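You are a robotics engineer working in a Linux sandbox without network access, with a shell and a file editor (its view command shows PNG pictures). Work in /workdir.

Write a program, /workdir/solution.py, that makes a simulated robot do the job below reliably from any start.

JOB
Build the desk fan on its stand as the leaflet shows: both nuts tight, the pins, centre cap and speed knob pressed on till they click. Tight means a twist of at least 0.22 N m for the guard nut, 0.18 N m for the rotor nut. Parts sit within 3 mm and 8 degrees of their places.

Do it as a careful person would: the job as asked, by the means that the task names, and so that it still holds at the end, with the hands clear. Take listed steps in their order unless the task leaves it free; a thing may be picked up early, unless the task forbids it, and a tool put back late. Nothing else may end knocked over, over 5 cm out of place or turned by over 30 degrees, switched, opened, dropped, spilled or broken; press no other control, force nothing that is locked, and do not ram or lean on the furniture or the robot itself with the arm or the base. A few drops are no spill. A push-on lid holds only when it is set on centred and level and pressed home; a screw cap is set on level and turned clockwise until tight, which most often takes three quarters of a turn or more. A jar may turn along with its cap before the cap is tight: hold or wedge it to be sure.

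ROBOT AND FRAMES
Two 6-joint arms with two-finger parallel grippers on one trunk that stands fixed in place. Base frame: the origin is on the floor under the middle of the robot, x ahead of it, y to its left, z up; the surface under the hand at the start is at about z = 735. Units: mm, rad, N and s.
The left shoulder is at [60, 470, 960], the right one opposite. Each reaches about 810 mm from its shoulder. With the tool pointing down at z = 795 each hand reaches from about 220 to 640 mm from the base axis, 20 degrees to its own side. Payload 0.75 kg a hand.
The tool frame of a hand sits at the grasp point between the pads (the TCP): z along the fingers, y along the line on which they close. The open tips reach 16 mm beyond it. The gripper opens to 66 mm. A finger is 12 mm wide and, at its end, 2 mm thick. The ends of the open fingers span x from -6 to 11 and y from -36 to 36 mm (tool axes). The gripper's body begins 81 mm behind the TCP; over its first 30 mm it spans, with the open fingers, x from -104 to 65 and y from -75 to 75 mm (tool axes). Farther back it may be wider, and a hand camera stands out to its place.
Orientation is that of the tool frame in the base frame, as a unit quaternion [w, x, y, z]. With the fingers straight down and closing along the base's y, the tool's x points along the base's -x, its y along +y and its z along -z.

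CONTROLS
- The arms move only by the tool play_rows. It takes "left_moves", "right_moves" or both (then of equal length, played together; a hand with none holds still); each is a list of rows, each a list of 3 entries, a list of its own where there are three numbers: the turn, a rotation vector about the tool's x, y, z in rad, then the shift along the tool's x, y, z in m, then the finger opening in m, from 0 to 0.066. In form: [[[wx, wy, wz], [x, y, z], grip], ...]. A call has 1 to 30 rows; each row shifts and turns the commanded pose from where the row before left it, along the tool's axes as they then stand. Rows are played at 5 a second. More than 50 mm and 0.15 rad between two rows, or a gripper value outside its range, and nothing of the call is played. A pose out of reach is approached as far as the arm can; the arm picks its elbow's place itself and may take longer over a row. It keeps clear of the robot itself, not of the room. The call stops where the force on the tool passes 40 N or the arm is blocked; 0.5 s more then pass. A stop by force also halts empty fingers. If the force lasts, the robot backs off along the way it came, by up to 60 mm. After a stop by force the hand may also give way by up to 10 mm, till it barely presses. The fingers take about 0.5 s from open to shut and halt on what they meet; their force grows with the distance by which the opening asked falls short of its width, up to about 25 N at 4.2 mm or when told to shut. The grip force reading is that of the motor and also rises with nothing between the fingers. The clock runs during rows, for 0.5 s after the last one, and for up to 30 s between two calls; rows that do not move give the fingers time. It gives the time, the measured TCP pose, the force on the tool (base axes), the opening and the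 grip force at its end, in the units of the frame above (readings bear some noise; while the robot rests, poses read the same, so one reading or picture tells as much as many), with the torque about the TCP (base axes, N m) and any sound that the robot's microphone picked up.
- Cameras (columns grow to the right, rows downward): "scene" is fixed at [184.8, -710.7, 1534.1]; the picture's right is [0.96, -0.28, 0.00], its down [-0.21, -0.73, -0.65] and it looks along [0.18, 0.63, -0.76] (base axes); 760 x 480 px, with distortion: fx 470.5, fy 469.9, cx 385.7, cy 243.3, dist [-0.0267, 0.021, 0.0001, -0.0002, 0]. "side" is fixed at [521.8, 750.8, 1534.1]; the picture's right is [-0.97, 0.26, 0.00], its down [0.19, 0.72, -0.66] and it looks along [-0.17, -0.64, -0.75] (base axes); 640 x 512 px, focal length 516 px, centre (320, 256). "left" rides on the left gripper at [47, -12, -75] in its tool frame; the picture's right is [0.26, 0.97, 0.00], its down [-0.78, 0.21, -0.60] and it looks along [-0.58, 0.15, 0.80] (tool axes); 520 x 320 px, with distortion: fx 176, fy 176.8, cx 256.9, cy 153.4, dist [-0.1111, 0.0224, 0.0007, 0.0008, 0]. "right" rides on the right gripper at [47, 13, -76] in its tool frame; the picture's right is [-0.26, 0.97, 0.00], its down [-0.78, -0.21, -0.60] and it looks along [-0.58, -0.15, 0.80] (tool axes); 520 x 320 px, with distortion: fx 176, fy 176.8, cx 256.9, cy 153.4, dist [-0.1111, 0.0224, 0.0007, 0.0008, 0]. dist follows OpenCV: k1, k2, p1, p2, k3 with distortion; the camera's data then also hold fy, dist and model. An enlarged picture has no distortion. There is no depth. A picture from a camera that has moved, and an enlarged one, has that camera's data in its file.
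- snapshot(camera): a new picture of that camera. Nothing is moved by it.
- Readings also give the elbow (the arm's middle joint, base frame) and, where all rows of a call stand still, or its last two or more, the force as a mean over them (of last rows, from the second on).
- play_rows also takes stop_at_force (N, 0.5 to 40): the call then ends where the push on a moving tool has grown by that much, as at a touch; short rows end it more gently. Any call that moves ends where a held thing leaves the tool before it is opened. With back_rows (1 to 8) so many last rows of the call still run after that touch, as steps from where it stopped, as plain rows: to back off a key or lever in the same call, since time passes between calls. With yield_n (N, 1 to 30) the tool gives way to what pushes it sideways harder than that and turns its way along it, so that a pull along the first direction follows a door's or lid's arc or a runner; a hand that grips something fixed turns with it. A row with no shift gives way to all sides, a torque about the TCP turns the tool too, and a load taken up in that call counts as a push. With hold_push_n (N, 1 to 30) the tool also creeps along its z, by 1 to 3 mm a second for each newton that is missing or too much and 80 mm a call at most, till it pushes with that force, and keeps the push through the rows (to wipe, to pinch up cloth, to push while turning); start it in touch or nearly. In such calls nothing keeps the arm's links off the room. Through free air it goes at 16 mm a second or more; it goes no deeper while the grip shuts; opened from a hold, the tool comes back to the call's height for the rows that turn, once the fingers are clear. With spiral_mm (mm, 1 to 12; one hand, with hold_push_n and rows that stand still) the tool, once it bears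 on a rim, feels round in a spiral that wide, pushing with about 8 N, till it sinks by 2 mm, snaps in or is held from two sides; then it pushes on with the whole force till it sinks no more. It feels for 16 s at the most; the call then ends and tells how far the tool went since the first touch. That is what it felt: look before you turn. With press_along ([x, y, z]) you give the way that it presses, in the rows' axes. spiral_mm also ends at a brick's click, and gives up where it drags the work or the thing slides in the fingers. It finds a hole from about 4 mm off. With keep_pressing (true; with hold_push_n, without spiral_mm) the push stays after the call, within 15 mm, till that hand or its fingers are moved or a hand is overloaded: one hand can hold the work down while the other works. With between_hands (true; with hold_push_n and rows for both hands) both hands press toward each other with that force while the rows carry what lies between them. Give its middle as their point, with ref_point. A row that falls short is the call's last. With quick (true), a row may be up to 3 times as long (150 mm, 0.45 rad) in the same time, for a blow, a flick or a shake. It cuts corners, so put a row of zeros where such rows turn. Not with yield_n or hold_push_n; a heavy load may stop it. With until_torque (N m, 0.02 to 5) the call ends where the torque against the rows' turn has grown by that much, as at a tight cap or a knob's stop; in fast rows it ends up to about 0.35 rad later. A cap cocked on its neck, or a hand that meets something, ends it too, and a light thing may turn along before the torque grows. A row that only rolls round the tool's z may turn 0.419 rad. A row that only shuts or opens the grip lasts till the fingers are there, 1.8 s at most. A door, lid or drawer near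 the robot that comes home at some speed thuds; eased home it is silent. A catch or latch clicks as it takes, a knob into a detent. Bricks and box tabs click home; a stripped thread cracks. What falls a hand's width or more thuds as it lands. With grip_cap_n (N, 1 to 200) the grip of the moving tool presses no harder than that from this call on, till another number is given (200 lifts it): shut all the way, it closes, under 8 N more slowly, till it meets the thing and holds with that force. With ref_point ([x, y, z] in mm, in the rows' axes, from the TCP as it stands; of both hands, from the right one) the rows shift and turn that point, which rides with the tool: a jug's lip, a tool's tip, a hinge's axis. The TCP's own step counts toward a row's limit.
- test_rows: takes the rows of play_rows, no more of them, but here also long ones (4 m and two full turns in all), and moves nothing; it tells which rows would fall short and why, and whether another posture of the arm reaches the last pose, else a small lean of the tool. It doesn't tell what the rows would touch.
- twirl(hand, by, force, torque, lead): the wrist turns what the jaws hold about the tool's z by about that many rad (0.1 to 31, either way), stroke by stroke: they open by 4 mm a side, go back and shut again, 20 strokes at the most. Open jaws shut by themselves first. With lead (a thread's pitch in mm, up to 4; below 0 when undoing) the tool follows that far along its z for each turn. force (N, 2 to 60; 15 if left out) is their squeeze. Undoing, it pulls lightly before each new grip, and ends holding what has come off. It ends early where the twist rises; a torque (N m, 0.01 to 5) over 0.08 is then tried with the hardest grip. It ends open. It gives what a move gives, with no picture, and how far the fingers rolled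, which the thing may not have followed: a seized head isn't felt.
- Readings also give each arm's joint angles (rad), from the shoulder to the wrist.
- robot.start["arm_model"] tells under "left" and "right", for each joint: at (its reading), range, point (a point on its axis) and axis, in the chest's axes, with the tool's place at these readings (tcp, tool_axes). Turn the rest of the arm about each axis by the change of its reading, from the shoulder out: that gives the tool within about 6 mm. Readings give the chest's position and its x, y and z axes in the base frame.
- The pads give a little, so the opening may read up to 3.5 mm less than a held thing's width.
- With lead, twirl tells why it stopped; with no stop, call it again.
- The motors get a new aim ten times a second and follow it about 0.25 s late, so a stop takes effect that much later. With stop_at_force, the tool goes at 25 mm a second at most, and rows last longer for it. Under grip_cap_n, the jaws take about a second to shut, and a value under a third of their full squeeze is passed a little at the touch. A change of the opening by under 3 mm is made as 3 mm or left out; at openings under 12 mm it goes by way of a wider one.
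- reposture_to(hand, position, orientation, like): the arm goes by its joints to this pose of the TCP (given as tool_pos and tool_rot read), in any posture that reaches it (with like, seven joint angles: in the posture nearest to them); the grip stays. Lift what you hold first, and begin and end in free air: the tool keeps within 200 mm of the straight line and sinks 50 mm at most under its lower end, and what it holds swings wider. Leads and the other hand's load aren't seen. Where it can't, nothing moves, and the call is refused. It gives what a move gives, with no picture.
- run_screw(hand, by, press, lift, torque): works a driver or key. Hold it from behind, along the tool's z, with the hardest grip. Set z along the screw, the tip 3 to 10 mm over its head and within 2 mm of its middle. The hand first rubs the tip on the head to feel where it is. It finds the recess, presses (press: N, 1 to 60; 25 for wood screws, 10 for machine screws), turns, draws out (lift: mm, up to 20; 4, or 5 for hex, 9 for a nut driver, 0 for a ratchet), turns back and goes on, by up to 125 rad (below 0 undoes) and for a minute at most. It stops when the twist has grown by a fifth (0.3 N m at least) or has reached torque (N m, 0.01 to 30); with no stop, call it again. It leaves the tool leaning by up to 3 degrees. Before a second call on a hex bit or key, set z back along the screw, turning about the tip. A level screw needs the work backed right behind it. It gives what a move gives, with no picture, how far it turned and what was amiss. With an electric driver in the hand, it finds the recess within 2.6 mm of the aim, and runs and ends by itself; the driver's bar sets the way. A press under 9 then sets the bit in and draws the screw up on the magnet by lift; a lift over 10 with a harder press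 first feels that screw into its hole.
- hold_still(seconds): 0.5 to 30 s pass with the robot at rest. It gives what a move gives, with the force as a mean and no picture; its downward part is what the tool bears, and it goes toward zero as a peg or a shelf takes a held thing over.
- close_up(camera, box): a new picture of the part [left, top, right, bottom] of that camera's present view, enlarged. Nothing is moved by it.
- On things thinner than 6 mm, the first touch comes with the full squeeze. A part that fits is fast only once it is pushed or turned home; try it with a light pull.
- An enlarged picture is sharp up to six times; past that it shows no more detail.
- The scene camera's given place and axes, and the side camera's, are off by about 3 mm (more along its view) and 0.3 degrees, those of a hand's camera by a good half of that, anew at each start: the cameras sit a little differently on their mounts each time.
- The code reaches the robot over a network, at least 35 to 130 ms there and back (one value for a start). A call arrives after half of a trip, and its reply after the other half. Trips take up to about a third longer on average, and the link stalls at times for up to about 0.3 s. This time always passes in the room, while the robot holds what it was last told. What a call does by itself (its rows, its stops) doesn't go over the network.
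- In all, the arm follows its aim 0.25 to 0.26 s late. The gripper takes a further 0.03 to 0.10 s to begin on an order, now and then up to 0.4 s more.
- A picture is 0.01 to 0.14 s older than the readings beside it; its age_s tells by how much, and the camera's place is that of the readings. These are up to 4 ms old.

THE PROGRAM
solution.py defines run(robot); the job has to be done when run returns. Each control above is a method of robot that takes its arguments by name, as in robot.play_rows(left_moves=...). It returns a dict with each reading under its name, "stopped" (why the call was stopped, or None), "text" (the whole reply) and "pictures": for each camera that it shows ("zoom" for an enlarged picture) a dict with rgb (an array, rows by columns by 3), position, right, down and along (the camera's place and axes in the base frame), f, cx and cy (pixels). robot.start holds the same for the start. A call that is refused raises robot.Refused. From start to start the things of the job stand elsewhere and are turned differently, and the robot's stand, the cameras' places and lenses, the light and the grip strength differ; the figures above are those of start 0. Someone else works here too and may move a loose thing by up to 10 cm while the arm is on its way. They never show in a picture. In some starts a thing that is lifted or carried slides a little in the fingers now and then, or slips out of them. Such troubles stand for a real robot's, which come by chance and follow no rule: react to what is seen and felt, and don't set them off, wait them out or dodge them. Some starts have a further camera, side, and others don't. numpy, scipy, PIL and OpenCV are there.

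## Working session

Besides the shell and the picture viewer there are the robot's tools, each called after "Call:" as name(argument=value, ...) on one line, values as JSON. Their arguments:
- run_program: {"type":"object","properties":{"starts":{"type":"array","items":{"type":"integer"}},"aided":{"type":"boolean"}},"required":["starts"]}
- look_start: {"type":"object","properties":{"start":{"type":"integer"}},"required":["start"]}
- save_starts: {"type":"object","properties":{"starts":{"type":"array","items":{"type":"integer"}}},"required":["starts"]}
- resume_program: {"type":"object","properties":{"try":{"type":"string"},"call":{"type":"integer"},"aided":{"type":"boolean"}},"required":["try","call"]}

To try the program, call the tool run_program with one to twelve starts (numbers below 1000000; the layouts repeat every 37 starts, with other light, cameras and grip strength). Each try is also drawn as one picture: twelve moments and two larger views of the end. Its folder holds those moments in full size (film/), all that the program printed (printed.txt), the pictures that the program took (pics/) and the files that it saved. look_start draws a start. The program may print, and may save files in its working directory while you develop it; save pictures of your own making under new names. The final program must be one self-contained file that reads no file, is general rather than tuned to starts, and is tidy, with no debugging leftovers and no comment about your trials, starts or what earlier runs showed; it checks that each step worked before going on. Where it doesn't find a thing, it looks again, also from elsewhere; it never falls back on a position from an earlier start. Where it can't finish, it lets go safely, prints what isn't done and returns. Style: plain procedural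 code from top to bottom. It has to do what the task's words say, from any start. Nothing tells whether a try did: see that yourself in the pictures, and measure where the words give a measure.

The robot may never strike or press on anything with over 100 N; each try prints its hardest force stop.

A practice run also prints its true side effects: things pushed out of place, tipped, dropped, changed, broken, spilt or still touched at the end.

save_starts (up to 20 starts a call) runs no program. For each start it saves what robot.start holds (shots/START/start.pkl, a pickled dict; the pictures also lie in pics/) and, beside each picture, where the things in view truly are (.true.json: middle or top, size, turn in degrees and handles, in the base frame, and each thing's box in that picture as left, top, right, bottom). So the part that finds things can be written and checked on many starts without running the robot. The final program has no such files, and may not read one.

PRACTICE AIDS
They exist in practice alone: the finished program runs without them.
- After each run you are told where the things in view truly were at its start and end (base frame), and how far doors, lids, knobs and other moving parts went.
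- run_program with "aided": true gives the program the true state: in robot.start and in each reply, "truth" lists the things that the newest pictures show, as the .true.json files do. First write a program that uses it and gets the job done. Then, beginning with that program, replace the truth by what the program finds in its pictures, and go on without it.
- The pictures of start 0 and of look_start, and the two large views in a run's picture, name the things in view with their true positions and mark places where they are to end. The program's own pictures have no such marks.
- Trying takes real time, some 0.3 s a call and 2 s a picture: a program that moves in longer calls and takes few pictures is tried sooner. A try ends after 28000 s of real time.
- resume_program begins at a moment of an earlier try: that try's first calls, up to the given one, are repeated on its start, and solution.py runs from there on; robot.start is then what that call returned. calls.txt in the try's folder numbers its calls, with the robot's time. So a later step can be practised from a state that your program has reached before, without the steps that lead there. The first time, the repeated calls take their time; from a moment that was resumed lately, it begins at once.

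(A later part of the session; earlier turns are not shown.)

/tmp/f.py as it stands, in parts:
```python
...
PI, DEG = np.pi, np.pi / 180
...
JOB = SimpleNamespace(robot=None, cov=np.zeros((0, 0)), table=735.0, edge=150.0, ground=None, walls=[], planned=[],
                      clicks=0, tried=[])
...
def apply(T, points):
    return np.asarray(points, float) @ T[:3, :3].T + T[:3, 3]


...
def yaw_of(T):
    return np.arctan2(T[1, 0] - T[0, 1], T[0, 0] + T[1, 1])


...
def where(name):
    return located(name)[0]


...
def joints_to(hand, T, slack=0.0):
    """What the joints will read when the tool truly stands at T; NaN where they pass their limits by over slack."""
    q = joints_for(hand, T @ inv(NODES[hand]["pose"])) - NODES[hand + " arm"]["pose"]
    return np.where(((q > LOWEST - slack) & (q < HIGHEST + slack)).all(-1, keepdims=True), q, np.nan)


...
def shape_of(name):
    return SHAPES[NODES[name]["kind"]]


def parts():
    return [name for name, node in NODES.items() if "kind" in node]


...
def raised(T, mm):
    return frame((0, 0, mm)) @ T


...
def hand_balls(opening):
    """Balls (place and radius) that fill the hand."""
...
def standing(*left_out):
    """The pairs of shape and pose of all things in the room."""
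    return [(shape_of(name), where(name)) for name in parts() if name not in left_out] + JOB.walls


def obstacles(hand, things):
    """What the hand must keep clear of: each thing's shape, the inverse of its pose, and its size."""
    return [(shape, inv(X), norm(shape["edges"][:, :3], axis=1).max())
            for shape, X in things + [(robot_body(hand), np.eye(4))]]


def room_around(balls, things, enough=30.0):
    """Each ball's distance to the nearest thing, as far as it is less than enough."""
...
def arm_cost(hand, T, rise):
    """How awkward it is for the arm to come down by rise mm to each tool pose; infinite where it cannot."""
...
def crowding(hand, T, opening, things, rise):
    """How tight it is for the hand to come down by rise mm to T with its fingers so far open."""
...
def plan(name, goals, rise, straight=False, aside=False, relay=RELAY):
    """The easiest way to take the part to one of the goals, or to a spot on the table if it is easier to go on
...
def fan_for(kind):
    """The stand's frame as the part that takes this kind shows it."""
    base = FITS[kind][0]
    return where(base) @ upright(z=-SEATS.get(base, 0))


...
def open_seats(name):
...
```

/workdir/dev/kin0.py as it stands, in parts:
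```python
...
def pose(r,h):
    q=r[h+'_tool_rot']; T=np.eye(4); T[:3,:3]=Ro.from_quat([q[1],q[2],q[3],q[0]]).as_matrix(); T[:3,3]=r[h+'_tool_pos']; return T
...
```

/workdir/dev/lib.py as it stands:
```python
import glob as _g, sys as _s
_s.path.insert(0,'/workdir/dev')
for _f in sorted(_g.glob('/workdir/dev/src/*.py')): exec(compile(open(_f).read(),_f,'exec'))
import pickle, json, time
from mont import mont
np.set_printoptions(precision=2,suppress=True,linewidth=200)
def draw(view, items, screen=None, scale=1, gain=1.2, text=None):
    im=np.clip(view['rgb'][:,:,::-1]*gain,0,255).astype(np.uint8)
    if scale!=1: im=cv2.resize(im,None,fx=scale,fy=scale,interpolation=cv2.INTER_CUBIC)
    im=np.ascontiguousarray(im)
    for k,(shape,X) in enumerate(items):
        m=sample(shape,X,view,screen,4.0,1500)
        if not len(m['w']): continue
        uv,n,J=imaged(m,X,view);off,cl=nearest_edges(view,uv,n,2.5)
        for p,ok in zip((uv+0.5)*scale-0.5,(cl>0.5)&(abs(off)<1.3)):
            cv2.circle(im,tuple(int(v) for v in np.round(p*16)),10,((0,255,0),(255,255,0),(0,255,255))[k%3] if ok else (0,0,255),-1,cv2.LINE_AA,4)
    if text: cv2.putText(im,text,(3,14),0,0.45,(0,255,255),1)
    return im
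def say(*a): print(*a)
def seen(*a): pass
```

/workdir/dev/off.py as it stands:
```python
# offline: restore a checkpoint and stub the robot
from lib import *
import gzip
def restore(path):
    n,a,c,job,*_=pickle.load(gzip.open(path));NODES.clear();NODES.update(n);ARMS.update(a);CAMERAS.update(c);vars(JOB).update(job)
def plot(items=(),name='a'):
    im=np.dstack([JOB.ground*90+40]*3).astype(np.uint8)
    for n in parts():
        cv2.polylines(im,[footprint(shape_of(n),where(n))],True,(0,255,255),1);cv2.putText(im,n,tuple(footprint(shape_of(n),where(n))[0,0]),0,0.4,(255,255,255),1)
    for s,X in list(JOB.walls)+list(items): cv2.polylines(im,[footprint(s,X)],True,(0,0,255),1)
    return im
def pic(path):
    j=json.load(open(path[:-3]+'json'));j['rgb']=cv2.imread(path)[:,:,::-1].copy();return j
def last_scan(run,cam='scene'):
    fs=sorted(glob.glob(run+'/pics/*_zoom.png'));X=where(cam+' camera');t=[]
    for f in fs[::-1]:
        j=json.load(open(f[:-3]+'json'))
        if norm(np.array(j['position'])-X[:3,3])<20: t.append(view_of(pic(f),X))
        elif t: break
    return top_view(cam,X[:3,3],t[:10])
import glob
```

Call:
run_program(starts=[18,19,4,5,6,10,12,14,151,154,165,202], aided=true)

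```text
start 18: the program ran to its end; ended at 1463 s after 1659 calls; force stops 0; side effects: none; picture: runs/043_start18/film.png
truly, at the start (base frame, mm): fan stand middle [586.0, 30.0, 818.0], turned -5.0 degrees; rear guard middle [552.0, 413.0, 757.0], turned 114.0 degrees; brass spacer middle [277.0, 318.0, 740.0], turned -82.0 degrees; rotor hub middle [369.0, 289.0, 744.0], turned 65.0 degrees; fan blade middle [377.0, 15.0, 748.0], turned -176.0 degrees; fan blade middle [392.0, 104.0, 748.0], turned 99.0 degrees; fan blade middle [457.0, -3.0, 748.0], turned 68.0 degrees; fan blade middle [336.0, -97.0, 748.0], turned 24.0 degrees; hub cover middle [360.0, 382.0, 742.0], turned 135.0 degrees; front guard middle [565.0, -277.0, 768.0], turned 82.0 degrees; guard nut middle [254.0, 182.0, 741.0], turned 127.0 degrees; rotor nut middle [357.0, 488.0, 745.0], turned 177.0 degrees; guard pin middle [432.0, -261.0, 742.0], turned 95.0 degrees; guard pin middle [517.0, -114.0, 742.0], turned -74.0 degrees; guard pin middle [380.0, -373.0, 742.0], turned -127.0 degrees; guard pin middle [305.0, -236.0, 742.0], turned -46.0 degrees
truly, at the end (base frame, mm): fan stand middle [425.0, 93.0, 818.0], turned 68.0 degrees; rear guard middle [392.0, 106.0, 852.0], turned 69.0 degrees; brass spacer middle [393.0, 106.0, 851.0], turned 15.0 degrees; rotor hub middle [393.0, 106.0, 865.0], turned -26.0 degrees; fan blade middle [416.0, 146.0, 873.0], turned 66.0 degrees; fan blade middle [353.0, 129.0, 873.0], turned 156.0 degrees; fan blade middle [368.0, 68.0, 873.0], turned -118.0 degrees; fan blade middle [431.0, 81.0, 873.0], turned -27.0 degrees; hub cover middle [393.0, 106.0, 881.0], turned 87.0 degrees; front guard middle [393.0, 105.0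, 904.0], turned 69.0 degrees; guard nut middle [393.0, 106.0, 839.0], turned -88.0 degrees; rotor nut middle [393.0, 106.0, 899.0], turned 110.0 degrees; guard pin middle [433.0, 14.0, 881.0], turned -93.0 degrees; guard pin middle [352.0, 197.0, 880.0], turned 55.0 degrees; guard pin middle [484.0, 146.0, 880.0], turned 45.0 degrees; guard pin middle [301.0, 65.0, 880.0], turned -158.0 degrees
The fan is built.

start 19: the program ran to its end; ended at 1505 s after 1628 calls; force stops 1, the hardest at 40 N; side effects: none; picture: runs/043_start19/film.png
truly, at the start (base frame, mm): fan stand middle [594.0, 84.0, 818.0], turned 91.0 degrees; rear guard middle [602.0, 326.0, 757.0], turned -99.0 degrees; brass spacer middle [419.0, 34.0, 740.0], turned 114.0 degrees; rotor hub middle [439.0, 113.0, 744.0], turned 39.0 degrees; fan blade middle [297.0, -126.0, 748.0], turned -49.0 degrees; fan blade middle [327.0, -21.0, 748.0], turned 93.0 degrees; fan blade middle [287.0, 156.0, 748.0], turned -75.0 degrees; fan blade middle [403.0, -181.0, 748.0], turned 148.0 degrees; hub cover middle [302.0, 322.0, 742.0], turned 79.0 degrees; front guard middle [565.0, -123.0, 768.0], turned -102.0 degrees; guard nut middle [419.0, 344.0, 741.0], turned -118.0 degrees; rotor nut middle [416.0, 549.0, 745.0], turned -173.0 degrees; guard pin middle [420.0, -79.0, 742.0], turned -134.0 degrees; guard pin middle [298.0, -240.0, 742.0], turned -56.0 degrees; guard pin middle [584.0, -261.0, 742.0], turned 0.0 degrees; guard pin middle [349.0, -342.0, 742.0], turned 137.0 degrees
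truly, at the end (base frame, mm): fan stand middle [425.0, 128.0, 818.0], turned 78.0 degrees; rear guard middle [391.0, 136.0, 852.0], turned -102.0 degrees; brass spacer middle [391.0, 135.0, 851.0], turned 155.0 degrees; rotor hub middle [391.0, 135.0, 865.0], turned 75.0 degrees; fan blade middle [434.0, 120.0, 873.0], turned -13.0 degrees; fan blade middle [348.0, 152.0, 873.0], turned 164.0 degrees; fan blade middle [407.0, 178.0, 873.0], turned 75.0 degrees; fan blade middle [374.0, 92.0, 873.0], turned -106.0 degrees; hub cover middle [391.0, 136.0, 881.0], turned 56.0 degrees; front guard middle [391.0, 137.0, 904.0], turned -12.0 degrees; guard nut middle [391.0, 135.0, 839.0], turned -149.0 degrees; rotor nut middle [391.0, 135.0, 899.0], turned 121.0 degrees; guard pin middle [446.0, 52.0, 881.0], turned -71.0 degrees; guard pin middle [307.0, 81.0, 880.0], turned -172.0 degrees; guard pin middle [336.0, 219.0, 880.0], turned 88.0 degrees; guard pin middle [474.0, 191.0, 880.0], turned 70.0 degrees
The fan is built.

start 4: the program ran to its end; ended at 1736 s after 1791 calls; force stops 0; side effects: none; picture: runs/043_start4/film.png
truly, at the start (base frame, mm): fan stand middle [500.0, 28.0, 818.0], turned 95.0 degrees; rear guard middle [672.0, 306.0, 757.0], turned -103.0 degrees; brass spacer middle [314.0, -29.0, 740.0], turned -163.0 degrees; rotor hub middle [300.0, 203.0, 744.0], turned -81.0 degrees; fan blade middle [291.0, -184.0, 748.0], turned 80.0 degrees; fan blade middle [386.0, -192.0, 748.0], turned -117.0 degrees; fan blade middle [301.0, -273.0, 748.0], turned 104.0 degrees; fan blade middle [327.0, 49.0, 748.0], turned -128.0 degrees; hub cover middle [394.0, 168.0, 742.0], turned -167.0 degrees; front guard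 middle [542.0, -205.0, 768.0], turned -179.0 degrees; guard nut middle [320.0, 130.0, 741.0], turned -90.0 degrees; rotor nut middle [275.0, 423.0, 745.0], turned 71.0 degrees; guard pin middle [469.0, -335.0, 742.0], turned -42.0 degrees; guard pin middle [327.0, -343.0, 742.0], turned -26.0 degrees; guard pin middle [402.0, -260.0, 742.0], turned 114.0 degrees; guard pin middle [346.0, -98.0, 742.0], turned 10.0 degrees
truly, at the end (base frame, mm): fan stand middle [424.0, 127.0, 818.0], turned 74.0 degrees; rear guard middle [390.0, 137.0, 852.0], turned 164.0 degrees; brass spacer middle [390.0, 136.0, 851.0], turned -107.0 degrees; rotor hub middle [390.0, 136.0, 865.0], turned -20.0 degrees; fan blade middle [431.0, 116.0, 873.0], turned -21.0 degrees; fan blade middle [349.0, 156.0, 873.0], turned 160.0 degrees; fan blade middle [410.0, 178.0, 873.0], turned 71.0 degrees; fan blade middle [369.0, 96.0, 873.0], turned -112.0 degrees; hub cover middle [390.0, 137.0, 881.0], turned 133.0 degrees; front guard middle [390.0, 137.0, 904.0], turned 164.0 degrees; guard nut middle [390.0, 136.0, 839.0], turned -86.0 degrees; rotor nut middle [390.0, 136.0, 899.0], turned 29.0 degrees; guard pin middle [342.0, 224.0, 881.0], turned 123.0 degrees; guard pin middle [478.0, 185.0, 880.0], turned 101.0 degrees; guard pin middle [302.0, 88.0, 880.0], turned -148.0 degrees; guard pin middle [438.0, 49.0, 880.0], turned -72.0 degrees
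The fan is built.

start 5: the program ran to its end; ended at 1551 s after 1708 calls; force stops 0; side effects: none; picture: runs/043_start5/film.png
truly, at the start (base frame, mm): fan stand middle [463.0, 79.0, 818.0], turned -89.0 degrees; rear guard middle [539.0, 296.0, 757.0], turned -178.0 degrees; brass spacer middle [512.0, 511.0, 740.0], turned 9.0 degrees; rotor hub middle [310.0, 401.0, 744.0], turned 155.0 degrees; fan blade middle [325.0, -45.0, 748.0], turned 80.0 degrees; fan blade middle [604.0, -52.0, 748.0], turned -14.0 degrees; fan blade middle [292.0, -176.0, 748.0], turned -85.0 degrees; fan blade middle [514.0, -346.0, 748.0], turned -74.0 degrees; hub cover middle [270.0, 230.0, 742.0], turned 150.0 degrees; front guard middle [535.0, -190.0, 768.0], turned -90.0 degrees; guard nut middle [305.0, 102.0, 741.0], turned -175.0 degrees; rotor nut middle [385.0, 225.0, 745.0], turned 25.0 degrees; guard pin middle [383.0, -144.0, 742.0], turned 20.0 degrees; guard pin middle [347.0, -259.0, 742.0], turned -177.0 degrees; guard pin middle [290.0, -248.0, 742.0], turned -139.0 degrees; guard pin middle [414.0, -42.0, 742.0], turned -26.0 degrees
truly, at the end (base frame, mm): fan stand middle [333.0, 64.0, 818.0], turned 174.0 degrees; rear guard middle [329.0, 29.0, 852.0], turned 174.0 degrees; brass spacer middle [329.0, 29.0, 851.0], turned -85.0 degrees; rotor hub middle [329.0, 30.0, 865.0], turned -10.0 degrees; fan blade middle [285.0, 41.0, 873.0], turned 172.0 degrees; fan blade middle [341.0, 74.0, 873.0], turned 81.0 degrees; fan blade middle [373.0, 16.0, 873.0], turned -10.0 degrees; fan blade middle [317.0, -15.0, 873.0], turned -100.0 degrees; hub cover middle [328.0, 30.0, 881.0], turned 103.0 degrees; front guard middle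 [330.0, 29.0, 904.0], turned -96.0 degrees; guard nut middle [329.0, 30.0, 839.0], turned 178.0 degrees; rotor nut middle [329.0, 30.0, 899.0], turned -22.0 degrees; guard pin middle [407.0, 92.0, 880.0], turned 63.0 degrees; guard pin middle [392.0, -49.0, 880.0], turned -80.0 degrees; guard pin middle [251.0, -34.0, 880.0], turned -143.0 degrees; guard pin middle [266.0, 107.0, 880.0], turned -164.0 degrees
The fan is built.

start 6: the program ran to its end; ended at 1427 s after 1633 calls; force stops 0; side effects: none; picture: runs/043_start6/film.png
truly, at the start (base frame, mm): fan stand middle [509.0, 18.0, 818.0], turned -176.0 degrees; rear guard middle [539.0, 385.0, 757.0], turned -54.0 degrees; brass spacer middle [291.0, 405.0, 740.0], turned 42.0 degrees; rotor hub middle [355.0, 95.0, 744.0], turned -124.0 degrees; fan blade middle [366.0, -1.0, 748.0], turned -42.0 degrees; fan blade middle [291.0, 5.0, 748.0], turned -89.0 degrees; fan blade middle [374.0, -103.0, 748.0], turned 67.0 degrees; fan blade middle [388.0, -231.0, 748.0], turned -91.0 degrees; hub cover middle [356.0, 261.0, 742.0], turned -48.0 degrees; front guard middle [538.0, -195.0, 768.0], turned -87.0 degrees; guard nut middle [264.0, 164.0, 741.0], turned 76.0 degrees; rotor nut middle [292.0, 493.0, 745.0], turned -65.0 degrees; guard pin middle [485.0, -333.0, 742.0], turned -141.0 degrees; guard pin middle [277.0, -265.0, 742.0], turned 145.0 degrees; guard pin middle [391.0, -396.0, 742.0], turned 47.0 degrees; guard pin middle [601.0, -326.0, 742.0], turned -176.0 degrees
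truly, at the end (base frame, mm): fan stand middle [409.0, 91.0, 818.0], turned 170.0 degrees; rear guard middle [403.0, 56.0, 852.0], turned -100.0 degrees; brass spacer middle [403.0, 56.0, 851.0], turned -76.0 degrees; rotor hub middle [402.0, 56.0, 865.0], turned -105.0 degrees; fan blade middle [419.0, 99.0, 873.0], turned 75.0 degrees; fan blade middle [360.0, 73.0, 873.0], turned 164.0 degrees; fan blade middle [446.0, 41.0, 873.0], turned -13.0 degrees; fan blade middle [387.0, 13.0, 873.0], turned -103.0 degrees; hub cover middle [403.0, 57.0, 881.0], turned -77.0 degrees; front guard middle [402.0, 56.0, 904.0], turned -100.0 degrees; guard nut middle [402.0, 56.0, 839.0], turned 7.0 degrees; rotor nut middle [402.0, 56.0, 899.0], turned -138.0 degrees; guard pin middle [460.0, -26.0, 881.0], turned -67.0 degrees; guard pin middle [345.0, 138.0, 880.0], turned 85.0 degrees; guard pin middle [321.0, -2.0, 880.0], turned -148.0 degrees; guard pin middle [484.0, 113.0, 880.0], turned 47.0 degrees
The fan is built.

start 10: the program ran to its end; ended at 1464 s after 1469 calls; force stops 0; side effects: none; picture: runs/043_start10/film.png
truly, at the start (base frame, mm): fan stand middle [495.0, -69.0, 818.0], turned 2.0 degrees; rear guard middle [541.0, 201.0, 757.0], turned -74.0 degrees; brass spacer middle [326.0, 283.0, 740.0], turned 39.0 degrees; rotor hub middle [345.0, -93.0, 744.0], turned -108.0 degrees; fan blade middle [325.0, -180.0, 748.0], turned -91.0 degrees; fan blade middle [383.0, -201.0, 748.0], turned -90.0 degrees; fan blade middle [288.0, -323.0, 748.0], turned -96.0 degrees; fan blade middle [396.0, -319.0, 748.0], turned -86.0 degrees; hub cover middle [318.0, 104.0, 742.0], turned -84.0 degrees; front guard middle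 [596.0, -398.0, 768.0], turned 100.0 degrees; guard nut middle [327.0, 7.0, 741.0], turned -45.0 degrees; rotor nut middle [390.0, 200.0, 745.0], turned 72.0 degrees; guard pin middle [323.0, -381.0, 742.0], turned 0.0 degrees; guard pin middle [466.0, -314.0, 742.0], turned -78.0 degrees; guard pin middle [415.0, -386.0, 742.0], turned -109.0 degrees; guard pin middle [256.0, -150.0, 742.0], turned -161.0 degrees
truly, at the end (base frame, mm): fan stand middle [378.0, -121.0, 818.0], turned 11.0 degrees; rear guard middle [372.0, -86.0, 852.0], turned -168.0 degrees; brass spacer middle [372.0, -86.0, 851.0], turned 97.0 degrees; rotor hub middle [371.0, -86.0, 865.0], turned -79.0 degrees; fan blade middle [325.0, -91.0, 873.0], turned -169.0 degrees; fan blade middle [375.0, -132.0, 872.0], turned -79.0 degrees; fan blade middle [367.0, -41.0, 872.0], turned 101.0 degrees; fan blade middle [417.0, -82.0, 872.0], turned 11.0 degrees; hub cover middle [371.0, -87.0, 882.0], turned -107.0 degrees; front guard middle [596.0, -398.0, 768.0], turned 100.0 degrees; guard nut middle [371.0, -87.0, 839.0], turned -30.0 degrees; rotor nut middle [374.0, 186.0, 745.0], turned -50.0 degrees; guard pin middle [323.0, -381.0, 742.0], turned 0.0 degrees; guard pin middle [466.0, -314.0, 742.0], turned -78.0 degrees; guard pin middle [415.0, -386.0, 742.0], turned -109.0 degrees; guard pin middle [298.0, 41.0, 742.0], turned -16.0 degrees
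Stopped because no way to bring the rotor nut to its place. Not done: rotor nut, front guard, pin 1, pin 2, pin 3, pin 4, cap.

start 12: the program ran to its end; ended at 1531 s after 1691 calls; force stops 1, the hardest at 41 N; side effects: none; picture: runs/043_start12/film.png
truly, at the start (base frame, mm): fan stand middle [526.0, -4.0, 818.0], turned 73.0 degrees; rear guard middle [510.0, 221.0, 757.0], turned -80.0 degrees; brass spacer middle [336.0, 166.0, 740.0], turned -140.0 degrees; rotor hub middle [319.0, 459.0, 744.0], turned -73.0 degrees; fan blade middle [565.0, -391.0, 748.0], turned -7.0 degrees; fan blade middle [290.0, -304.0, 748.0], turned 7.0 degrees; fan blade middle [287.0, 6.0, 748.0], turned 154.0 degrees; fan blade middle [301.0, -77.0, 748.0], turned -166.0 degrees; hub cover middle [253.0, 317.0, 742.0], turned -73.0 degrees; front guard middle [523.0, -216.0, 768.0], turned -87.0 degrees; guard nut middle [327.0, 109.0, 741.0], turned -86.0 degrees; rotor nut middle [235.0, 136.0, 745.0], turned -85.0 degrees; guard pin middle [377.0, -297.0, 742.0], turned -139.0 degrees; guard pin middle [429.0, -414.0, 742.0], turned -45.0 degrees; guard pin middle [367.0, -133.0, 742.0], turned 153.0 degrees; guard pin middle [223.0, -370.0, 742.0], turned 37.0 degrees
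truly, at the end (base frame, mm): fan stand middle [383.0, 52.0, 818.0], turned 3.0 degrees; rear guard middle [381.0, 86.0, 852.0], turned -87.0 degrees; brass spacer middle [381.0, 87.0, 851.0], turned -81.0 degrees; rotor hub middle [381.0, 87.0, 865.0], turned 88.0 degrees; fan blade middle [427.0, 82.0, 873.0], turned 0.0 degrees; fan blade middle [376.0, 41.0, 873.0], turned -90.0 degrees; fan blade middle [386.0, 133.0, 873.0], turned 90.0 degrees; fan blade middle [336.0, 94.0, 873.0], turned 176.0 degrees; hub cover middle [381.0, 87.0, 881.0], turned 33.0 degrees; front guard middle [381.0, 87.0, 904.0], turned -87.0 degrees; guard nut middle [381.0, 87.0, 839.0], turned -82.0 degrees; rotor nut middle [381.0, 87.0, 899.0], turned 10.0 degrees; guard pin middle [315.0, 12.0, 880.0], turned -131.0 degrees; guard pin middle [306.0, 153.0, 880.0], turned 113.0 degrees; guard pin middle [456.0, 20.0, 880.0], turned -69.0 degrees; guard pin middle [447.0, 161.0, 880.0], turned 92.0 degrees
The fan is built.

start 14: the program ran to its end; ended at 1619 s after 1645 calls; force stops 0; side effects: none; picture: runs/043_start14/film.png
truly, at the start (base frame, mm): fan stand middle [435.0, -72.0, 818.0], turned -169.0 degrees; rear guard middle [526.0, 201.0, 757.0], turned -90.0 degrees; brass spacer middle [346.0, 127.0, 740.0], turned -104.0 degrees; rotor hub middle [294.0, -119.0, 744.0], turned 173.0 degrees; fan blade middle [303.0, -264.0, 748.0], turned -90.0 degrees; fan blade middle [579.0, -115.0, 748.0], turned -3.0 degrees; fan blade middle [249.0, -371.0, 748.0], turned 118.0 degrees; fan blade middle [578.0, -432.0, 748.0], turned -33.0 degrees; hub cover middle [448.0, 376.0, 742.0], turned 18.0 degrees; front guard middle [485.0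, -290.0, 768.0], turned -90.0 degrees; guard nut middle [297.0, 56.0, 741.0], turned -83.0 degrees; rotor nut middle [304.0, 116.0, 745.0], turned -3.0 degrees; guard pin middle [430.0, -465.0, 742.0], turned 138.0 degrees; guard pin middle [234.0, -230.0, 742.0], turned 158.0 degrees; guard pin middle [230.0, -143.0, 742.0], turned -105.0 degrees; guard pin middle [329.0, -380.0, 742.0], turned 49.0 degrees
truly, at the end (base frame, mm): fan stand middle [304.0, -94.0, 818.0], turned 26.0 degrees; rear guard middle [288.0, -63.0, 852.0], turned -63.0 degrees; brass spacer middle [289.0, -63.0, 851.0], turned -19.0 degrees; rotor hub middle [289.0, -63.0, 865.0], turned -155.0 degrees; fan blade middle [245.0, -78.0, 873.0], turned -155.0 degrees; fan blade middle [303.0, -106.0, 873.0], turned -66.0 degrees; fan blade middle [273.0, -20.0, 873.0], turned 116.0 degrees; fan blade middle [332.0, -47.0, 873.0], turned 26.0 degrees; hub cover middle [288.0, -63.0, 881.0], turned 16.0 degrees; front guard middle [288.0, -62.0, 904.0], turned -63.0 degrees; guard nut middle [289.0, -63.0, 839.0], turned -96.0 degrees; rotor nut middle [289.0, -63.0, 899.0], turned 93.0 degrees; guard pin middle [257.0, -158.0, 880.0], turned -92.0 degrees; guard pin middle [320.0, 32.0, 881.0], turned 24.0 degrees; guard pin middle [383.0, -94.0, 880.0], turned -8.0 degrees; guard pin middle [193.0, -31.0, 880.0], turned -176.0 degrees
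The fan is built.

start 151: the program ran to its end; ended at 1581 s after 1733 calls; force stops 0; side effects: none; picture: runs/043_start151/film.png
truly, at the start (base frame, mm): fan stand middle [552.0, 16.0, 818.0], turned -102.0 degrees; rear guard middle [588.0, 244.0, 757.0], turned -90.0 degrees; brass spacer middle [493.0, -114.0, 740.0], turned -95.0 degrees; rotor hub middle [307.0, 154.0, 744.0], turned 88.0 degrees; fan blade middle [327.0, 16.0, 748.0], turned -17.0 degrees; fan blade middle [336.0, -99.0, 748.0], turned 9.0 degrees; fan blade middle [263.0, -195.0, 748.0], turned 88.0 degrees; fan blade middle [383.0, -226.0, 748.0], turned 41.0 degrees; hub cover middle [341.0, 327.0, 742.0], turned -105.0 degrees; front guard middle [552.0, -277.0, 768.0], turned -3.0 degrees; guard nut middle [394.0, 98.0, 741.0], turned -178.0 degrees; rotor nut middle [389.0, 224.0, 745.0], turned 58.0 degrees; guard pin middle [409.0, -301.0, 742.0], turned -111.0 degrees; guard pin middle [508.0, -436.0, 742.0], turned 148.0 degrees; guard pin middle [268.0, -311.0, 742.0], turned -7.0 degrees; guard pin middle [294.0, -275.0, 742.0], turned -80.0 degrees
truly, at the end (base frame, mm): fan stand middle [366.0, 70.0, 818.0], turned -95.0 degrees; rear guard middle [402.0, 67.0, 852.0], turned -95.0 degrees; brass spacer middle [401.0, 67.0, 851.0], turned -98.0 degrees; rotor hub middle [401.0, 67.0, 865.0], turned 81.0 degrees; fan blade middle [412.0, 111.0, 873.0], turned 83.0 degrees; fan blade middle [357.0, 78.0, 873.0], turned 172.0 degrees; fan blade middle [389.0, 23.0, 873.0], turned -100.0 degrees; fan blade middle [445.0, 55.0, 873.0], turned -9.0 degrees; hub cover middle [401.0, 67.0, 881.0], turned -32.0 degrees; front guard middle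 [402.0, 67.0, 904.0], turned -5.0 degrees; guard nut middle [401.0, 67.0, 839.0], turned -179.0 degrees; rotor nut middle [401.0, 67.0, 899.0], turned 24.0 degrees; guard pin middle [325.0, 4.0, 880.0], turned -154.0 degrees; guard pin middle [338.0, 145.0, 880.0], turned 141.0 degrees; guard pin middle [479.0, 131.0, 880.0], turned 115.0 degrees; guard pin middle [465.0, -10.0, 880.0], turned -80.0 degrees
The fan is built.

start 154: the program ran to its end; ended at 1556 s after 1699 calls; force stops 0; side effects: none; picture: runs/043_start154/film.png
truly, at the start (base frame, mm): fan stand middle [509.0, 18.0, 818.0], turned -176.0 degrees; rear guard middle [539.0, 385.0, 757.0], turned -54.0 degrees; brass spacer middle [291.0, 405.0, 740.0], turned 42.0 degrees; rotor hub middle [355.0, 95.0, 744.0], turned -124.0 degrees; fan blade middle [366.0, -1.0, 748.0], turned -42.0 degrees; fan blade middle [291.0, 5.0, 748.0], turned -89.0 degrees; fan blade middle [374.0, -103.0, 748.0], turned 67.0 degrees; fan blade middle [388.0, -230.0, 748.0], turned -91.0 degrees; hub cover middle [356.0, 261.0, 742.0], turned -48.0 degrees; front guard middle [538.0, -195.0, 768.0], turned -87.0 degrees; guard nut middle [264.0, 164.0, 741.0], turned 76.0 degrees; rotor nut middle [291.0, 493.0, 745.0], turned -65.0 degrees; guard pin middle [485.0, -332.0, 742.0], turned -141.0 degrees; guard pin middle [277.0, -265.0, 742.0], turned 145.0 degrees; guard pin middle [392.0, -395.0, 742.0], turned 47.0 degrees; guard pin middle [601.0, -326.0, 742.0], turned -176.0 degrees
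truly, at the end (base frame, mm): fan stand middle [389.0, 106.0, 818.0], turned 173.0 degrees; rear guard middle [385.0, 70.0, 852.0], turned -96.0 degrees; brass spacer middle [385.0, 71.0, 851.0], turned -129.0 degrees; rotor hub middle [385.0, 71.0, 865.0], turned -101.0 degrees; fan blade middle [370.0, 28.0, 873.0], turned -103.0 degrees; fan blade middle [397.0, 115.0, 873.0], turned 81.0 degrees; fan blade middle [340.0, 84.0, 873.0], turned 170.0 degrees; fan blade middle [428.0, 57.0, 873.0], turned -11.0 degrees; hub cover middle [384.0, 71.0, 881.0], turned -77.0 degrees; front guard middle [385.0, 70.0, 904.0], turned -96.0 degrees; guard nut middle [385.0, 71.0, 839.0], turned 58.0 degrees; rotor nut middle [385.0, 71.0, 899.0], turned -131.0 degrees; guard pin middle [307.0, 8.0, 880.0], turned -143.0 degrees; guard pin middle [322.0, 148.0, 880.0], turned 109.0 degrees; guard pin middle [448.0, -7.0, 880.0], turned -96.0 degrees; guard pin middle [462.0, 133.0, 880.0], turned 44.0 degrees
The fan is built.

start 165: the program ran to its end; ended at 1738 s after 1702 calls; force stops 1, the hardest at 50 N; side effects: none; picture: runs/043_start165/film.png
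truly, at the start (base frame, mm): fan stand middle [443.0, 54.0, 818.0], turned 12.0 degrees; rear guard middle [550.0, 306.0, 757.0], turned -160.0 degrees; brass spacer middle [578.0, 1.0, 740.0], turned -30.0 degrees; rotor hub middle [290.0, 406.0, 744.0], turned -130.0 degrees; fan blade middle [299.0, 125.0, 748.0], turned 15.0 degrees; fan blade middle [271.0, -80.0, 748.0], turned 171.0 degrees; fan blade middle [280.0, 12.0, 748.0], turned 154.0 degrees; fan blade middle [277.0, -256.0, 748.0], turned 142.0 degrees; hub cover middle [384.0, 364.0, 742.0], turned -76.0 degrees; front guard middle [529.0, -203.0, 768.0], turned -149.0 degrees; guard nut middle [382.0, 230.0, 741.0], turned -102.0 degrees; rotor nut middle [433.0, 545.0, 745.0], turned 143.0 degrees; guard pin middle [532.0, -358.0, 742.0], turned -42.0 degrees; guard pin middle [293.0, -169.0, 742.0], turned -131.0 degrees; guard pin middle [226.0, -331.0, 742.0], turned 124.0 degrees; guard pin middle [230.0, -393.0, 742.0], turned 116.0 degrees
truly, at the end (base frame, mm): fan stand middle [398.0, 64.0, 818.0], turned 84.0 degrees; rear guard middle [363.0, 68.0, 852.0], turned 175.0 degrees; brass spacer middle [364.0, 68.0, 851.0], turned -12.0 degrees; rotor hub middle [363.0, 68.0, 865.0], turned 80.0 degrees; fan blade middle [351.0, 24.0, 873.0], turned -101.0 degrees; fan blade middle [375.0, 112.0, 873.0], turned 80.0 degrees; fan blade middle [408.0, 56.0, 873.0], turned -9.0 degrees; fan blade middle [320.0, 81.0, 873.0], turned 168.0 degrees; hub cover middle [363.0, 69.0, 881.0], turned -117.0 degrees; front guard middle [363.0, 68.0, 904.0], turned 175.0 degrees; guard nut middle [363.0, 68.0, 839.0], turned 166.0 degrees; rotor nut middle [363.0, 68.0, 899.0], turned 60.0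 degrees; guard pin middle [440.0, 133.0, 880.0], turned 37.0 degrees; guard pin middle [286.0, 4.0, 880.0], turned -131.0 degrees; guard pin middle [427.0, -8.0, 880.0], turned -54.0 degrees; guard pin middle [299.0, 145.0, 880.0], turned 101.0 degrees
The fan is built.

start 202: the program ran to its end; ended at 1509 s after 1631 calls; force stops 1, the hardest at 40 N; side effects: none; picture: runs/043_start202/film.png
truly, at the start (base frame, mm): fan stand middle [443.0, 54.0, 818.0], turned 12.0 degrees; rear guard middle [550.0, 306.0, 757.0], turned -160.0 degrees; brass spacer middle [578.0, 1.0, 740.0], turned -30.0 degrees; rotor hub middle [290.0, 406.0, 744.0], turned -130.0 degrees; fan blade middle [299.0, 125.0, 748.0], turned 15.0 degrees; fan blade middle [271.0, -80.0, 748.0], turned 171.0 degrees; fan blade middle [280.0, 12.0, 748.0], turned 154.0 degrees; fan blade middle [277.0, -256.0, 748.0], turned 142.0 degrees; hub cover middle [384.0, 364.0, 742.0], turned -76.0 degrees; front guard middle [529.0, -203.0, 768.0], turned -149.0 degrees; guard nut middle [382.0, 230.0, 741.0], turned -102.0 degrees; rotor nut middle [433.0, 545.0, 745.0], turned 143.0 degrees; guard pin middle [532.0, -358.0, 742.0], turned -42.0 degrees; guard pin middle [293.0, -169.0, 742.0], turned -131.0 degrees; guard pin middle [226.0, -331.0, 742.0], turned 124.0 degrees; guard pin middle [230.0, -393.0, 742.0], turned 116.0 degrees
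truly, at the end (base frame, mm): fan stand middle [324.0, 73.0, 818.0], turned -93.0 degrees; rear guard middle [359.0, 71.0, 852.0], turned 177.0 degrees; brass spacer middle [359.0, 71.0, 851.0], turned -118.0 degrees; rotor hub middle [359.0, 71.0, 865.0], turned 83.0 degrees; fan blade middle [404.0, 62.0, 873.0], turned -5.0 degrees; fan blade middle [367.0, 116.0, 873.0], turned 85.0 degrees; fan blade middle [313.0, 80.0, 873.0], turned 175.0 degrees; fan blade middle [348.0, 26.0, 873.0], turned -98.0 degrees; hub cover middle [358.0, 71.0, 881.0], turned -128.0 degrees; front guard middle [359.0, 71.0, 904.0], turned 177.0 degrees; guard nut middle [358.0, 71.0, 839.0], turned 169.0 degrees; rotor nut middle [358.0, 71.0, 899.0], turned 64.0 degrees; guard pin middle [284.0, 4.0, 880.0], turned -170.0 degrees; guard pin middle [292.0, 145.0, 880.0], turned -11.0 degrees; guard pin middle [434.0, 137.0, 880.0], turned 82.0 degrees; guard pin middle [425.0, -4.0, 880.0], turned -100.0 degrees
The fan is built.
```

```bash
cd /workdir; cat > dev/TT <<'E'
#!/bin/bash
for d in /workdir/runs/$1_start*; do awk -v d=$(basename $d) '/=====/{s=$4" "$5} /TROUBLE|passed its limit|LOW|thud|crack/{print d,"["s"]",$0}' $d/log.txt | sed 's/; the commanded pose.*//; s/  */ /g; s/the force on the tool passed its limit/F/; s/(the readings.*//' | cut -c1-140; done
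E
chmod +x dev/TT; dev/TT 043; grep -a "SITE\|ASIDE\|SLID\|PLAN\|=====" runs/043_start10/log.txt | cut -c1-170
```

```text
043_start10 [stand ] 73.3 c83 LOW -8.065447845864128
043_start10 [stand ] 122.1 c122 LOW -12.76570188848109
043_start10 [stand ] 147.5 c140 LOW -9.696967618903727
043_start10 [blade 3] 797.8 c817 LOW -13.018257140191736
043_start10 [rotor nut] 1010.2 c1078 TROUBLE no way to bring the rotor nut to its place
043_start10 [rotor nut] 1094.5 c1155 TROUBLE no way to bring the rotor nut to its place
043_start10 [rotor nut] 1182.9 c1232 TROUBLE no way to bring the rotor nut to its place
043_start10 [rotor nut] 1272.0 c1309 TROUBLE no way to bring the rotor nut to its place
043_start10 [rotor nut] 1361.1 c1385 TROUBLE no way to bring the rotor nut to its place
043_start10 [rotor nut] 1454.3 c1463 TROUBLE no way to bring the rotor nut to its place
043_start12 [stand ] 52.9 c79 TROUBLE the blade 3 is not where it was
043_start12 [pin 4] 1371.4 c1518 < play_rows stopped in row 1 (right hand): F at 41 N 
043_start12 [pin 4] 1371.4 c1518 TROUBLE the right arm was stopped: stopped in row 1 (right hand): F at 41 N 
043_start151 [guard nut] 222.6 c219 TROUBLE the guard nut is not where it was
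043_start154 [knob ] 219.0 c191 LOW -8.974197612297417
043_start165 [pin 2] 1334.8 c1337 < play_rows stopped in row 1 (right hand): F at 50 N 
043_start165 [pin 2] 1334.8 c1337 TROUBLE the right arm was stopped: stopped in row 1 (right hand): F at 50 N 
043_start18 [pin 1] 1141.8 c1293 LOW -15.756900395409957
043_start19 [stand ] 74.7 c83 LOW -9.477501842615652
043_start19 [stand ] 100.3 c104 LOW -12.068507591512684
043_start19 [stand ] 135.1 c124 LOW -13.472713268731582
043_start19 [rear guard] 241.2 c216 < play_rows stopped in row 1 (left hand): F at 40 N 
043_start202 [knob ] 196.4 c163 LOW -8.045540383129946
043_start202 [rear guard] 252.1 c204 LOW -9.105796090983517
043_start202 [pin 4] 1343.3 c1464 < play_rows stopped in row 1 (right hand): F at 40 N 
043_start202 [pin 4] 1343.3 c1464 TROUBLE the right arm was stopped: stopped in row 1 (right hand): F at 40 N 
043_start4 [stand ] 78.2 c83 TROUBLE the blade 4 is not where it was
043_start4 [blade 1] 668.7 c661 LOW -8.156816270490935
043_start4 [blade 2] 744.6 c748 LOW -9.292610909143718
043_start5 [blade 2] 629.5 c677 LOW -8.683902471930537
043_start6 [blade 4] 675.5 c785 LOW -9.088485289022287
   0.0 c0 ===== stand
  40.0 c65 SITE [496.76 -35.02] 2 -> [382. -80.] 15 cost [25.97   inf 25.97] [0.91]
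  40.0 c65 ASIDE hub right cost 1.82 [ 551. -239.  735.]
  74.3 c85 ASIDE blade 1 right cost 2.34 [ 311. -267.  735.]
  97.5 c102 ASIDE blade 3 right cost 2.78 [ 598. -177.  735.]
 123.1 c124 ASIDE guard nut right cost 2.34 [ 476. -240.  735.]
 179.2 c159 SLID [-0.69  1.91 -0.06  0.    0.   -0.05]
 179.2 c159 ===== knob
 179.2 c159 PLAN knob right cost 2.29 True [ 417. -189.  755.] tilt [38. 38.]
 225.3 c211 ===== rear guard
 225.3 c211 ASIDE pin 1 right cost 6.58 [301.  34. 741.]
 254.4 c230 ASIDE guard nut right cost 2.17 [ 476. -240.  735.]
 276.5 c245 PLAN rear guard left cost 0.21 True [382. -83. 830.] tilt [0. 0.]
 319.2 c293 ===== guard nut
 319.2 c293 PLAN guard nut right cost 0.13 True [382. -83. 833.] tilt [0. 0.]
 551.9 c506 ===== spacer
 551.9 c506 PLAN spacer left cost 1.20 True [375. -88. 846.] tilt [28. 28.]
 604.4 c577 ===== hub
 604.4 c577 PLAN hub right cost 0.02 True [375. -88. 856.] tilt [0. 0.]
 656.4 c646 ===== blade 1
 656.4 c646 PLAN blade 1 right cost 0.24 True [358. -92. 860.] tilt [0. 0.]
 727.1 c730 ===== blade 2
 727.1 c730 PLAN blade 2 right cost 0.26 True [392. -85. 860.] tilt [0. 0.]
 770.6 c798 ===== blade 3
 770.6 c798 PLAN blade 3 right cost 2.63 False [ 562. -241.  735.] tilt [15. 15.]
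 798.8 c819 PLAN blade 3 right cost 0.62 True [ 378. -105.  860.] tilt [15. 15.]
 842.1 c886 ===== blade 4
 842.1 c886 PLAN blade 4 right cost 1.56 True [372. -71. 860.] tilt [15. 15.]
 883.3 c951 ===== cover
 883.3 c951 PLAN cover right cost 0.55 True [375. -88. 874.] tilt [15. 15.]
 932.0 c1017 ===== rotor nut
 932.0 c1017 PLAN rotor nut left cost 1.55 False [376. 186. 735.] tilt [0. 0.]
 957.9 c1034 PLAN rotor nut left cost 3.02 False [375. 185. 735.] tilt [0. 0.]
 975.5 c1049 PLAN rotor nut left cost 4.52 False [376. 186. 735.] tilt [0. 0.]
 993.1 c1064 PLAN rotor nut left cost 6.02 False [375. 185. 735.] tilt [0. 0.]
1019.6 c1096 PLAN rotor nut left cost 1.59 False [376. 186. 735.] tilt [0. 0.]
1042.5 c1111 PLAN rotor nut left cost 3.09 False [375. 185. 735.] tilt [0. 0.]
1059.5 c1125 PLAN rotor nut left cost 4.58 False [376. 185. 735.] tilt [0. 0.]
1076.1 c1139 PLAN rotor nut left cost 6.08 False [375. 186. 735.] tilt [0. 0.]
1103.7 c1173 PLAN rotor nut left cost 1.66 False [375. 186. 735.] tilt [0. 0.]
1128.2 c1189 PLAN rotor nut left cost 3.16 False [376. 185. 735.] tilt [0. 0.]
1146.0 c1203 PLAN rotor nut left cost 4.65 False [376. 185. 735.] tilt [0. 0.]
1165.2 c1218 PLAN rotor nut left cost 6.15 False [375. 186. 735.] tilt [0. 0.]
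1192.1 c1250 PLAN rotor nut left cost 1.72 False [376. 185. 735.] tilt [0. 0.]
1215.6 c1264 PLAN rotor nut left cost 3.22 False [376. 185. 735.] tilt [0. 0.]
1235.6 c1280 PLAN rotor nut left cost 4.72 False [376. 185. 735.] tilt [0. 0.]
1254.2 c1295 PLAN rotor nut left cost 6.21 False [376. 185. 735.] tilt [0. 0.]
1281.1 c1327 PLAN rotor nut left cost 1.73 False [375. 186. 735.] tilt [0. 0.]
1305.8 c1343 PLAN rotor nut left cost 3.23 False [375. 186. 735.] tilt [0. 0.]
1324.4 c1357 PLAN rotor nut left cost 4.73 False [375. 186. 735.] tilt [0. 0.]
1343.1 c1371 PLAN rotor nut left cost 6.23 False [375. 186. 735.] tilt [0. 0.]
1370.6 c1403 PLAN rotor nut left cost 1.80 False [376. 185. 735.] tilt [0. 0.]
1394.6 c1417 PLAN rotor nut left cost 3.30 False [376. 185. 735.] tilt [0. 0.]
1417.4 c1435 PLAN rotor nut left cost 4.79 False [376. 185. 735.] tilt [0. 0.]
1435.9 c1449 PLAN rotor nut left cost 6.29 False [376. 185. 735.] tilt [0. 0.]
```

```bash
cd /workdir; for s in 12 165 202; do grep -a -B5 -A1 -m1 "passed its limit" runs/043_start$s/log.txt | cut -c1-150; done; grep -a -B8 -A3 -m1 "passed its limit" runs/043_start19/log.txt | cut -c1-150; cat > /tmp/a.py <<'E'
import sys;sys.path.insert(0,'/workdir/dev')
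from off import *
np.set_printoptions(precision=2,suppress=True,linewidth=200)
for run,ck,name in (('043_start12','pin_3','pin 4'),('043_start165','pin_1','pin 2'),('043_start202','pin_3','pin 4')):
    restore(f'/workdir/runs/{run}/ck_{ck}.pkl.gz');JOB.tried=[]
    print(where(name)[:3,3],where(name)[:3,2],where('rack')[:3,3],yaw_of(where('rack'))/DEG,JOB.edge)
    kind='pin';seats=open_seats(name)
    way=plan(name,raised(fan_for(kind)@seats,4),31.5)
    T=where(name)@way['grip'];q=joints_to(way['hand'],T)
    print(way['hand'],way['cost'],way['width'],q,T[:3,3],T[:3,2],arm_cost(way['hand'],T,35),crowding(way['hand'],T,way['opening'],obstacles(way['hand'],standing()),35))
    balls=hand_balls(way['opening']);loc=balls.copy();wanted=np.clip(2+0.12*(15-balls[:,2]),2,14);balls[:,:3]=apply(T,balls[:,:3])
    for nm,th in [('robot',obstacles(way['hand'],[]))]+[(n,obstacles(way['hand'],[(shape_of(n),where(n))])[:-1]) for n in parts()]:
        r=room_around(balls,th);k=np.argsort(r/wanted)[:2]
        if r.min()<20: print(nm,[(loc[i].tolist(),float(round(r[i],1)),balls[i,:3].round().tolist()) for i in k])
E
OMP_NUM_THREADS=1 python /tmp/a.py
```

```text
1350.6 c1511 CHECKPOINT pin 3 real 2775
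1350.6 c1511 ===== pin 4
1350.6 c1511 PLAN pin 4 right cost 10.36 False [ 324. -164.  741.] tilt [18. 18.]
1367.5 c1514   see 875 right pin 4 m0.92 n79 s1  [-0.4  0.9  0.1] [-1.8 -0.3 -0.2]
1369.0 c1516   see 876 right pin 4 m0.89 n79 s0  [0.  0.2 0.1] [ 0.3  0.8 -0.1]
1371.4 c1518   < play_rows stopped in row 1 (right hand): the force on the tool passed its limit at 41 N (the readings are from after the stop); the c
1371.4 c1518 TROUBLE the right arm was stopped: stopped in row 1 (right hand): the force on the tool passed its limit at 41 N (the readings are from a
1298.6 c1330 CHECKPOINT pin 1 real 2327
1298.6 c1330 ===== pin 2
1298.6 c1330 PLAN pin 2 right cost 11.57 False [ 301. -264.  741.] tilt [18. 18.]
1329.7 c1332   see 744 right pin 2 m0.90 n97 s4  [-0.1  1.5  2.9] [-1.7  5.2 -0.5]
1331.4 c1334   see 745 right pin 2 m0.92 n87 s1  [-0.1 -0.   0.5] [ 2.3 -4.9 -0.4]
1334.8 c1337   < play_rows stopped in row 1 (right hand): the force on the tool passed its limit at 50 N (the readings are from after the stop); the c
1334.8 c1337 TROUBLE the right arm was stopped: stopped in row 1 (right hand): the force on the tool passed its limit at 50 N (the readings are from a
1313.3 c1457 CHECKPOINT pin 3 real 2547
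1313.3 c1457 ===== pin 4
1313.3 c1457 PLAN pin 4 right cost 13.05 False [ 325. -164.  741.] tilt [18. 18.]
1339.1 c1460   see 840 right pin 4 m0.94 n97 s2  [-0.2  0.7  2.3] [-2.4  4.3  0.8]
1340.8 c1462   see 841 right pin 4 m0.94 n99 s2  [-0.4 -0.1  1.8] [-2.1  3.4  0. ]
1343.3 c1464   < play_rows stopped in row 1 (right hand): the force on the tool passed its limit at 40 N (the readings are from after the stop); the c
1343.3 c1464 TROUBLE the right arm was stopped: stopped in row 1 (right hand): the force on the tool passed its limit at 40 N (the readings are from a
 217.9 c201 CHECKPOINT knob real 335
 217.9 c201 ===== rear guard
 217.9 c201 ASIDE blade 4 left cost 2.20 [379. 414. 735.]
 224.8 c203   see 074 left blade 4 m0.94 n259 s1  [-0.2  1.3  0.2] [-0.2  0.3  0.6]
 226.8 c205   see 075 left blade 4 m0.92 n218 s0  [ 0.1  0.3 -0.1] [ 0.1 -0.1 -0. ]
 229.9 c207 grip blade 4 5.8 [-1.2   1.44 -0.87]
 231.5 c209   see 076 left blade 4 m0.93 n190 s1  [ 1.4 -1.3  0.4] [ 0.3 -0.2 -0.4]
 235.2 c211   see 077 left blade 4 m0.97 n201 s0  [0.  0.  0.2] [-0.2 -0.3  0. ]
 241.2 c216   < play_rows stopped in row 1 (left hand): the force on the tool passed its limit at 40 N (the readings are from after the stop); the com
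 242.4 c218   see 078 left blade 4 m0.94 n249 s7  [ 2.7 -0.6  1.9] [ 0.2  0.2 -0.1]
 242.4 c218 PLAN rear guard left cost 0.05 True [399. 126. 830.] tilt [0. 0.]
 249.2 c220   see 079 left rear guard m0.92 n691 s0  [0.2 0.4 0.6] [-0.   0.1  0.1]
[ 226.9  -369.48  741.45] [0.79 0.61 0.  ] [ 323.82 -389.76  735.  ] 0.27118199213896826 205
right 10.36088747755939 13.0 [ 0.57  0.35  2.4  -0.05  0.72 -0.02] [ 238.35 -360.62  752.57] [-0.24 -0.19 -0.95] 0.19929868251763683 5.190036619101301
robot [([16.0, 60.0, -97.0, 17.0], 14.3, [213.0, -304.0, 850.0]), ([50.0, 12.0, -84.0, 16.0], 15.9, [214.0, -364.0, 848.0])]
rack [([-5.0, -19.3, -9.0, 4.7], 1.4, [256.0, -371.0, 760.0]), ([-3.0, -16.8, 1.0, 3.0], 2.1, [251.0, -372.0, 751.0])]
pin 4 [([16.0, -30.0, -97.0, 17.0], 30.0, [268.0, -375.0, 850.0]), ([16.0, 0.0, -97.0, 17.0], 30.0, [250.0, -352.0, 850.0])]
[ 229.25 -330.64  741.45] [-0.57  0.82 -0.  ] [ 323.74 -339.65  735.  ] 179.98425386088832 200
right 11.566653670635834 25.0 [0.68 0.38 2.34 0.   0.75 0.03] [ 235.96 -327.16  752.57] [-0.25 -0.18 -0.95] 0.20069233276482779 5.190218992763217
robot [([50.0, 12.0, -84.0, 16.0], 13.4, [211.0, -330.0, 848.0]), ([16.0, 60.0, -97.0, 17.0], 14.7, [214.0, -270.0, 850.0])]
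rack [([-5.0, -25.3, -9.0, 4.7], 1.4, [257.0, -344.0, 760.0]), ([-3.0, -22.8, 1.0, 3.0], 1.6, [251.0, -344.0, 751.0])]
pin 2 [([16.0, -30.0, -97.0, 17.0], 30.0, [265.0, -343.0, 850.0]), ([16.0, 0.0, -97.0, 17.0], 30.0, [248.0, -319.0, 850.0])]
[ 228.36 -330.62  741.45] [-0.55  0.84 -0.  ] [ 323.04 -340.62  735.  ] -0.17487027100691177 198
right 13.046123330387323 25.0 [0.67 0.38 2.34 0.01 0.75 0.05] [ 235.16 -327.34  752.57] [-0.26 -0.17 -0.95] 0.20239524049162425 5.190161179908893
robot [([50.0, 12.0, -84.0, 16.0], 12.5, [211.0, -329.0, 848.0]), ([16.0, 60.0, -97.0, 17.0], 15.5, [215.0, -269.0, 850.0])]
rack [([-5.0, -25.3, -9.0, 4.7], 1.4, [255.0, -344.0, 760.0]), ([-3.0, -22.8, 1.0, 3.0], 2.2, [250.0, -345.0, 751.0])]
pin 4 [([16.0, -30.0, -97.0, 17.0], 30.0, [264.0, -344.0, 850.0]), ([16.0, 0.0, -97.0, 17.0], 30.0, [247.0, -319.0, 850.0])]
```

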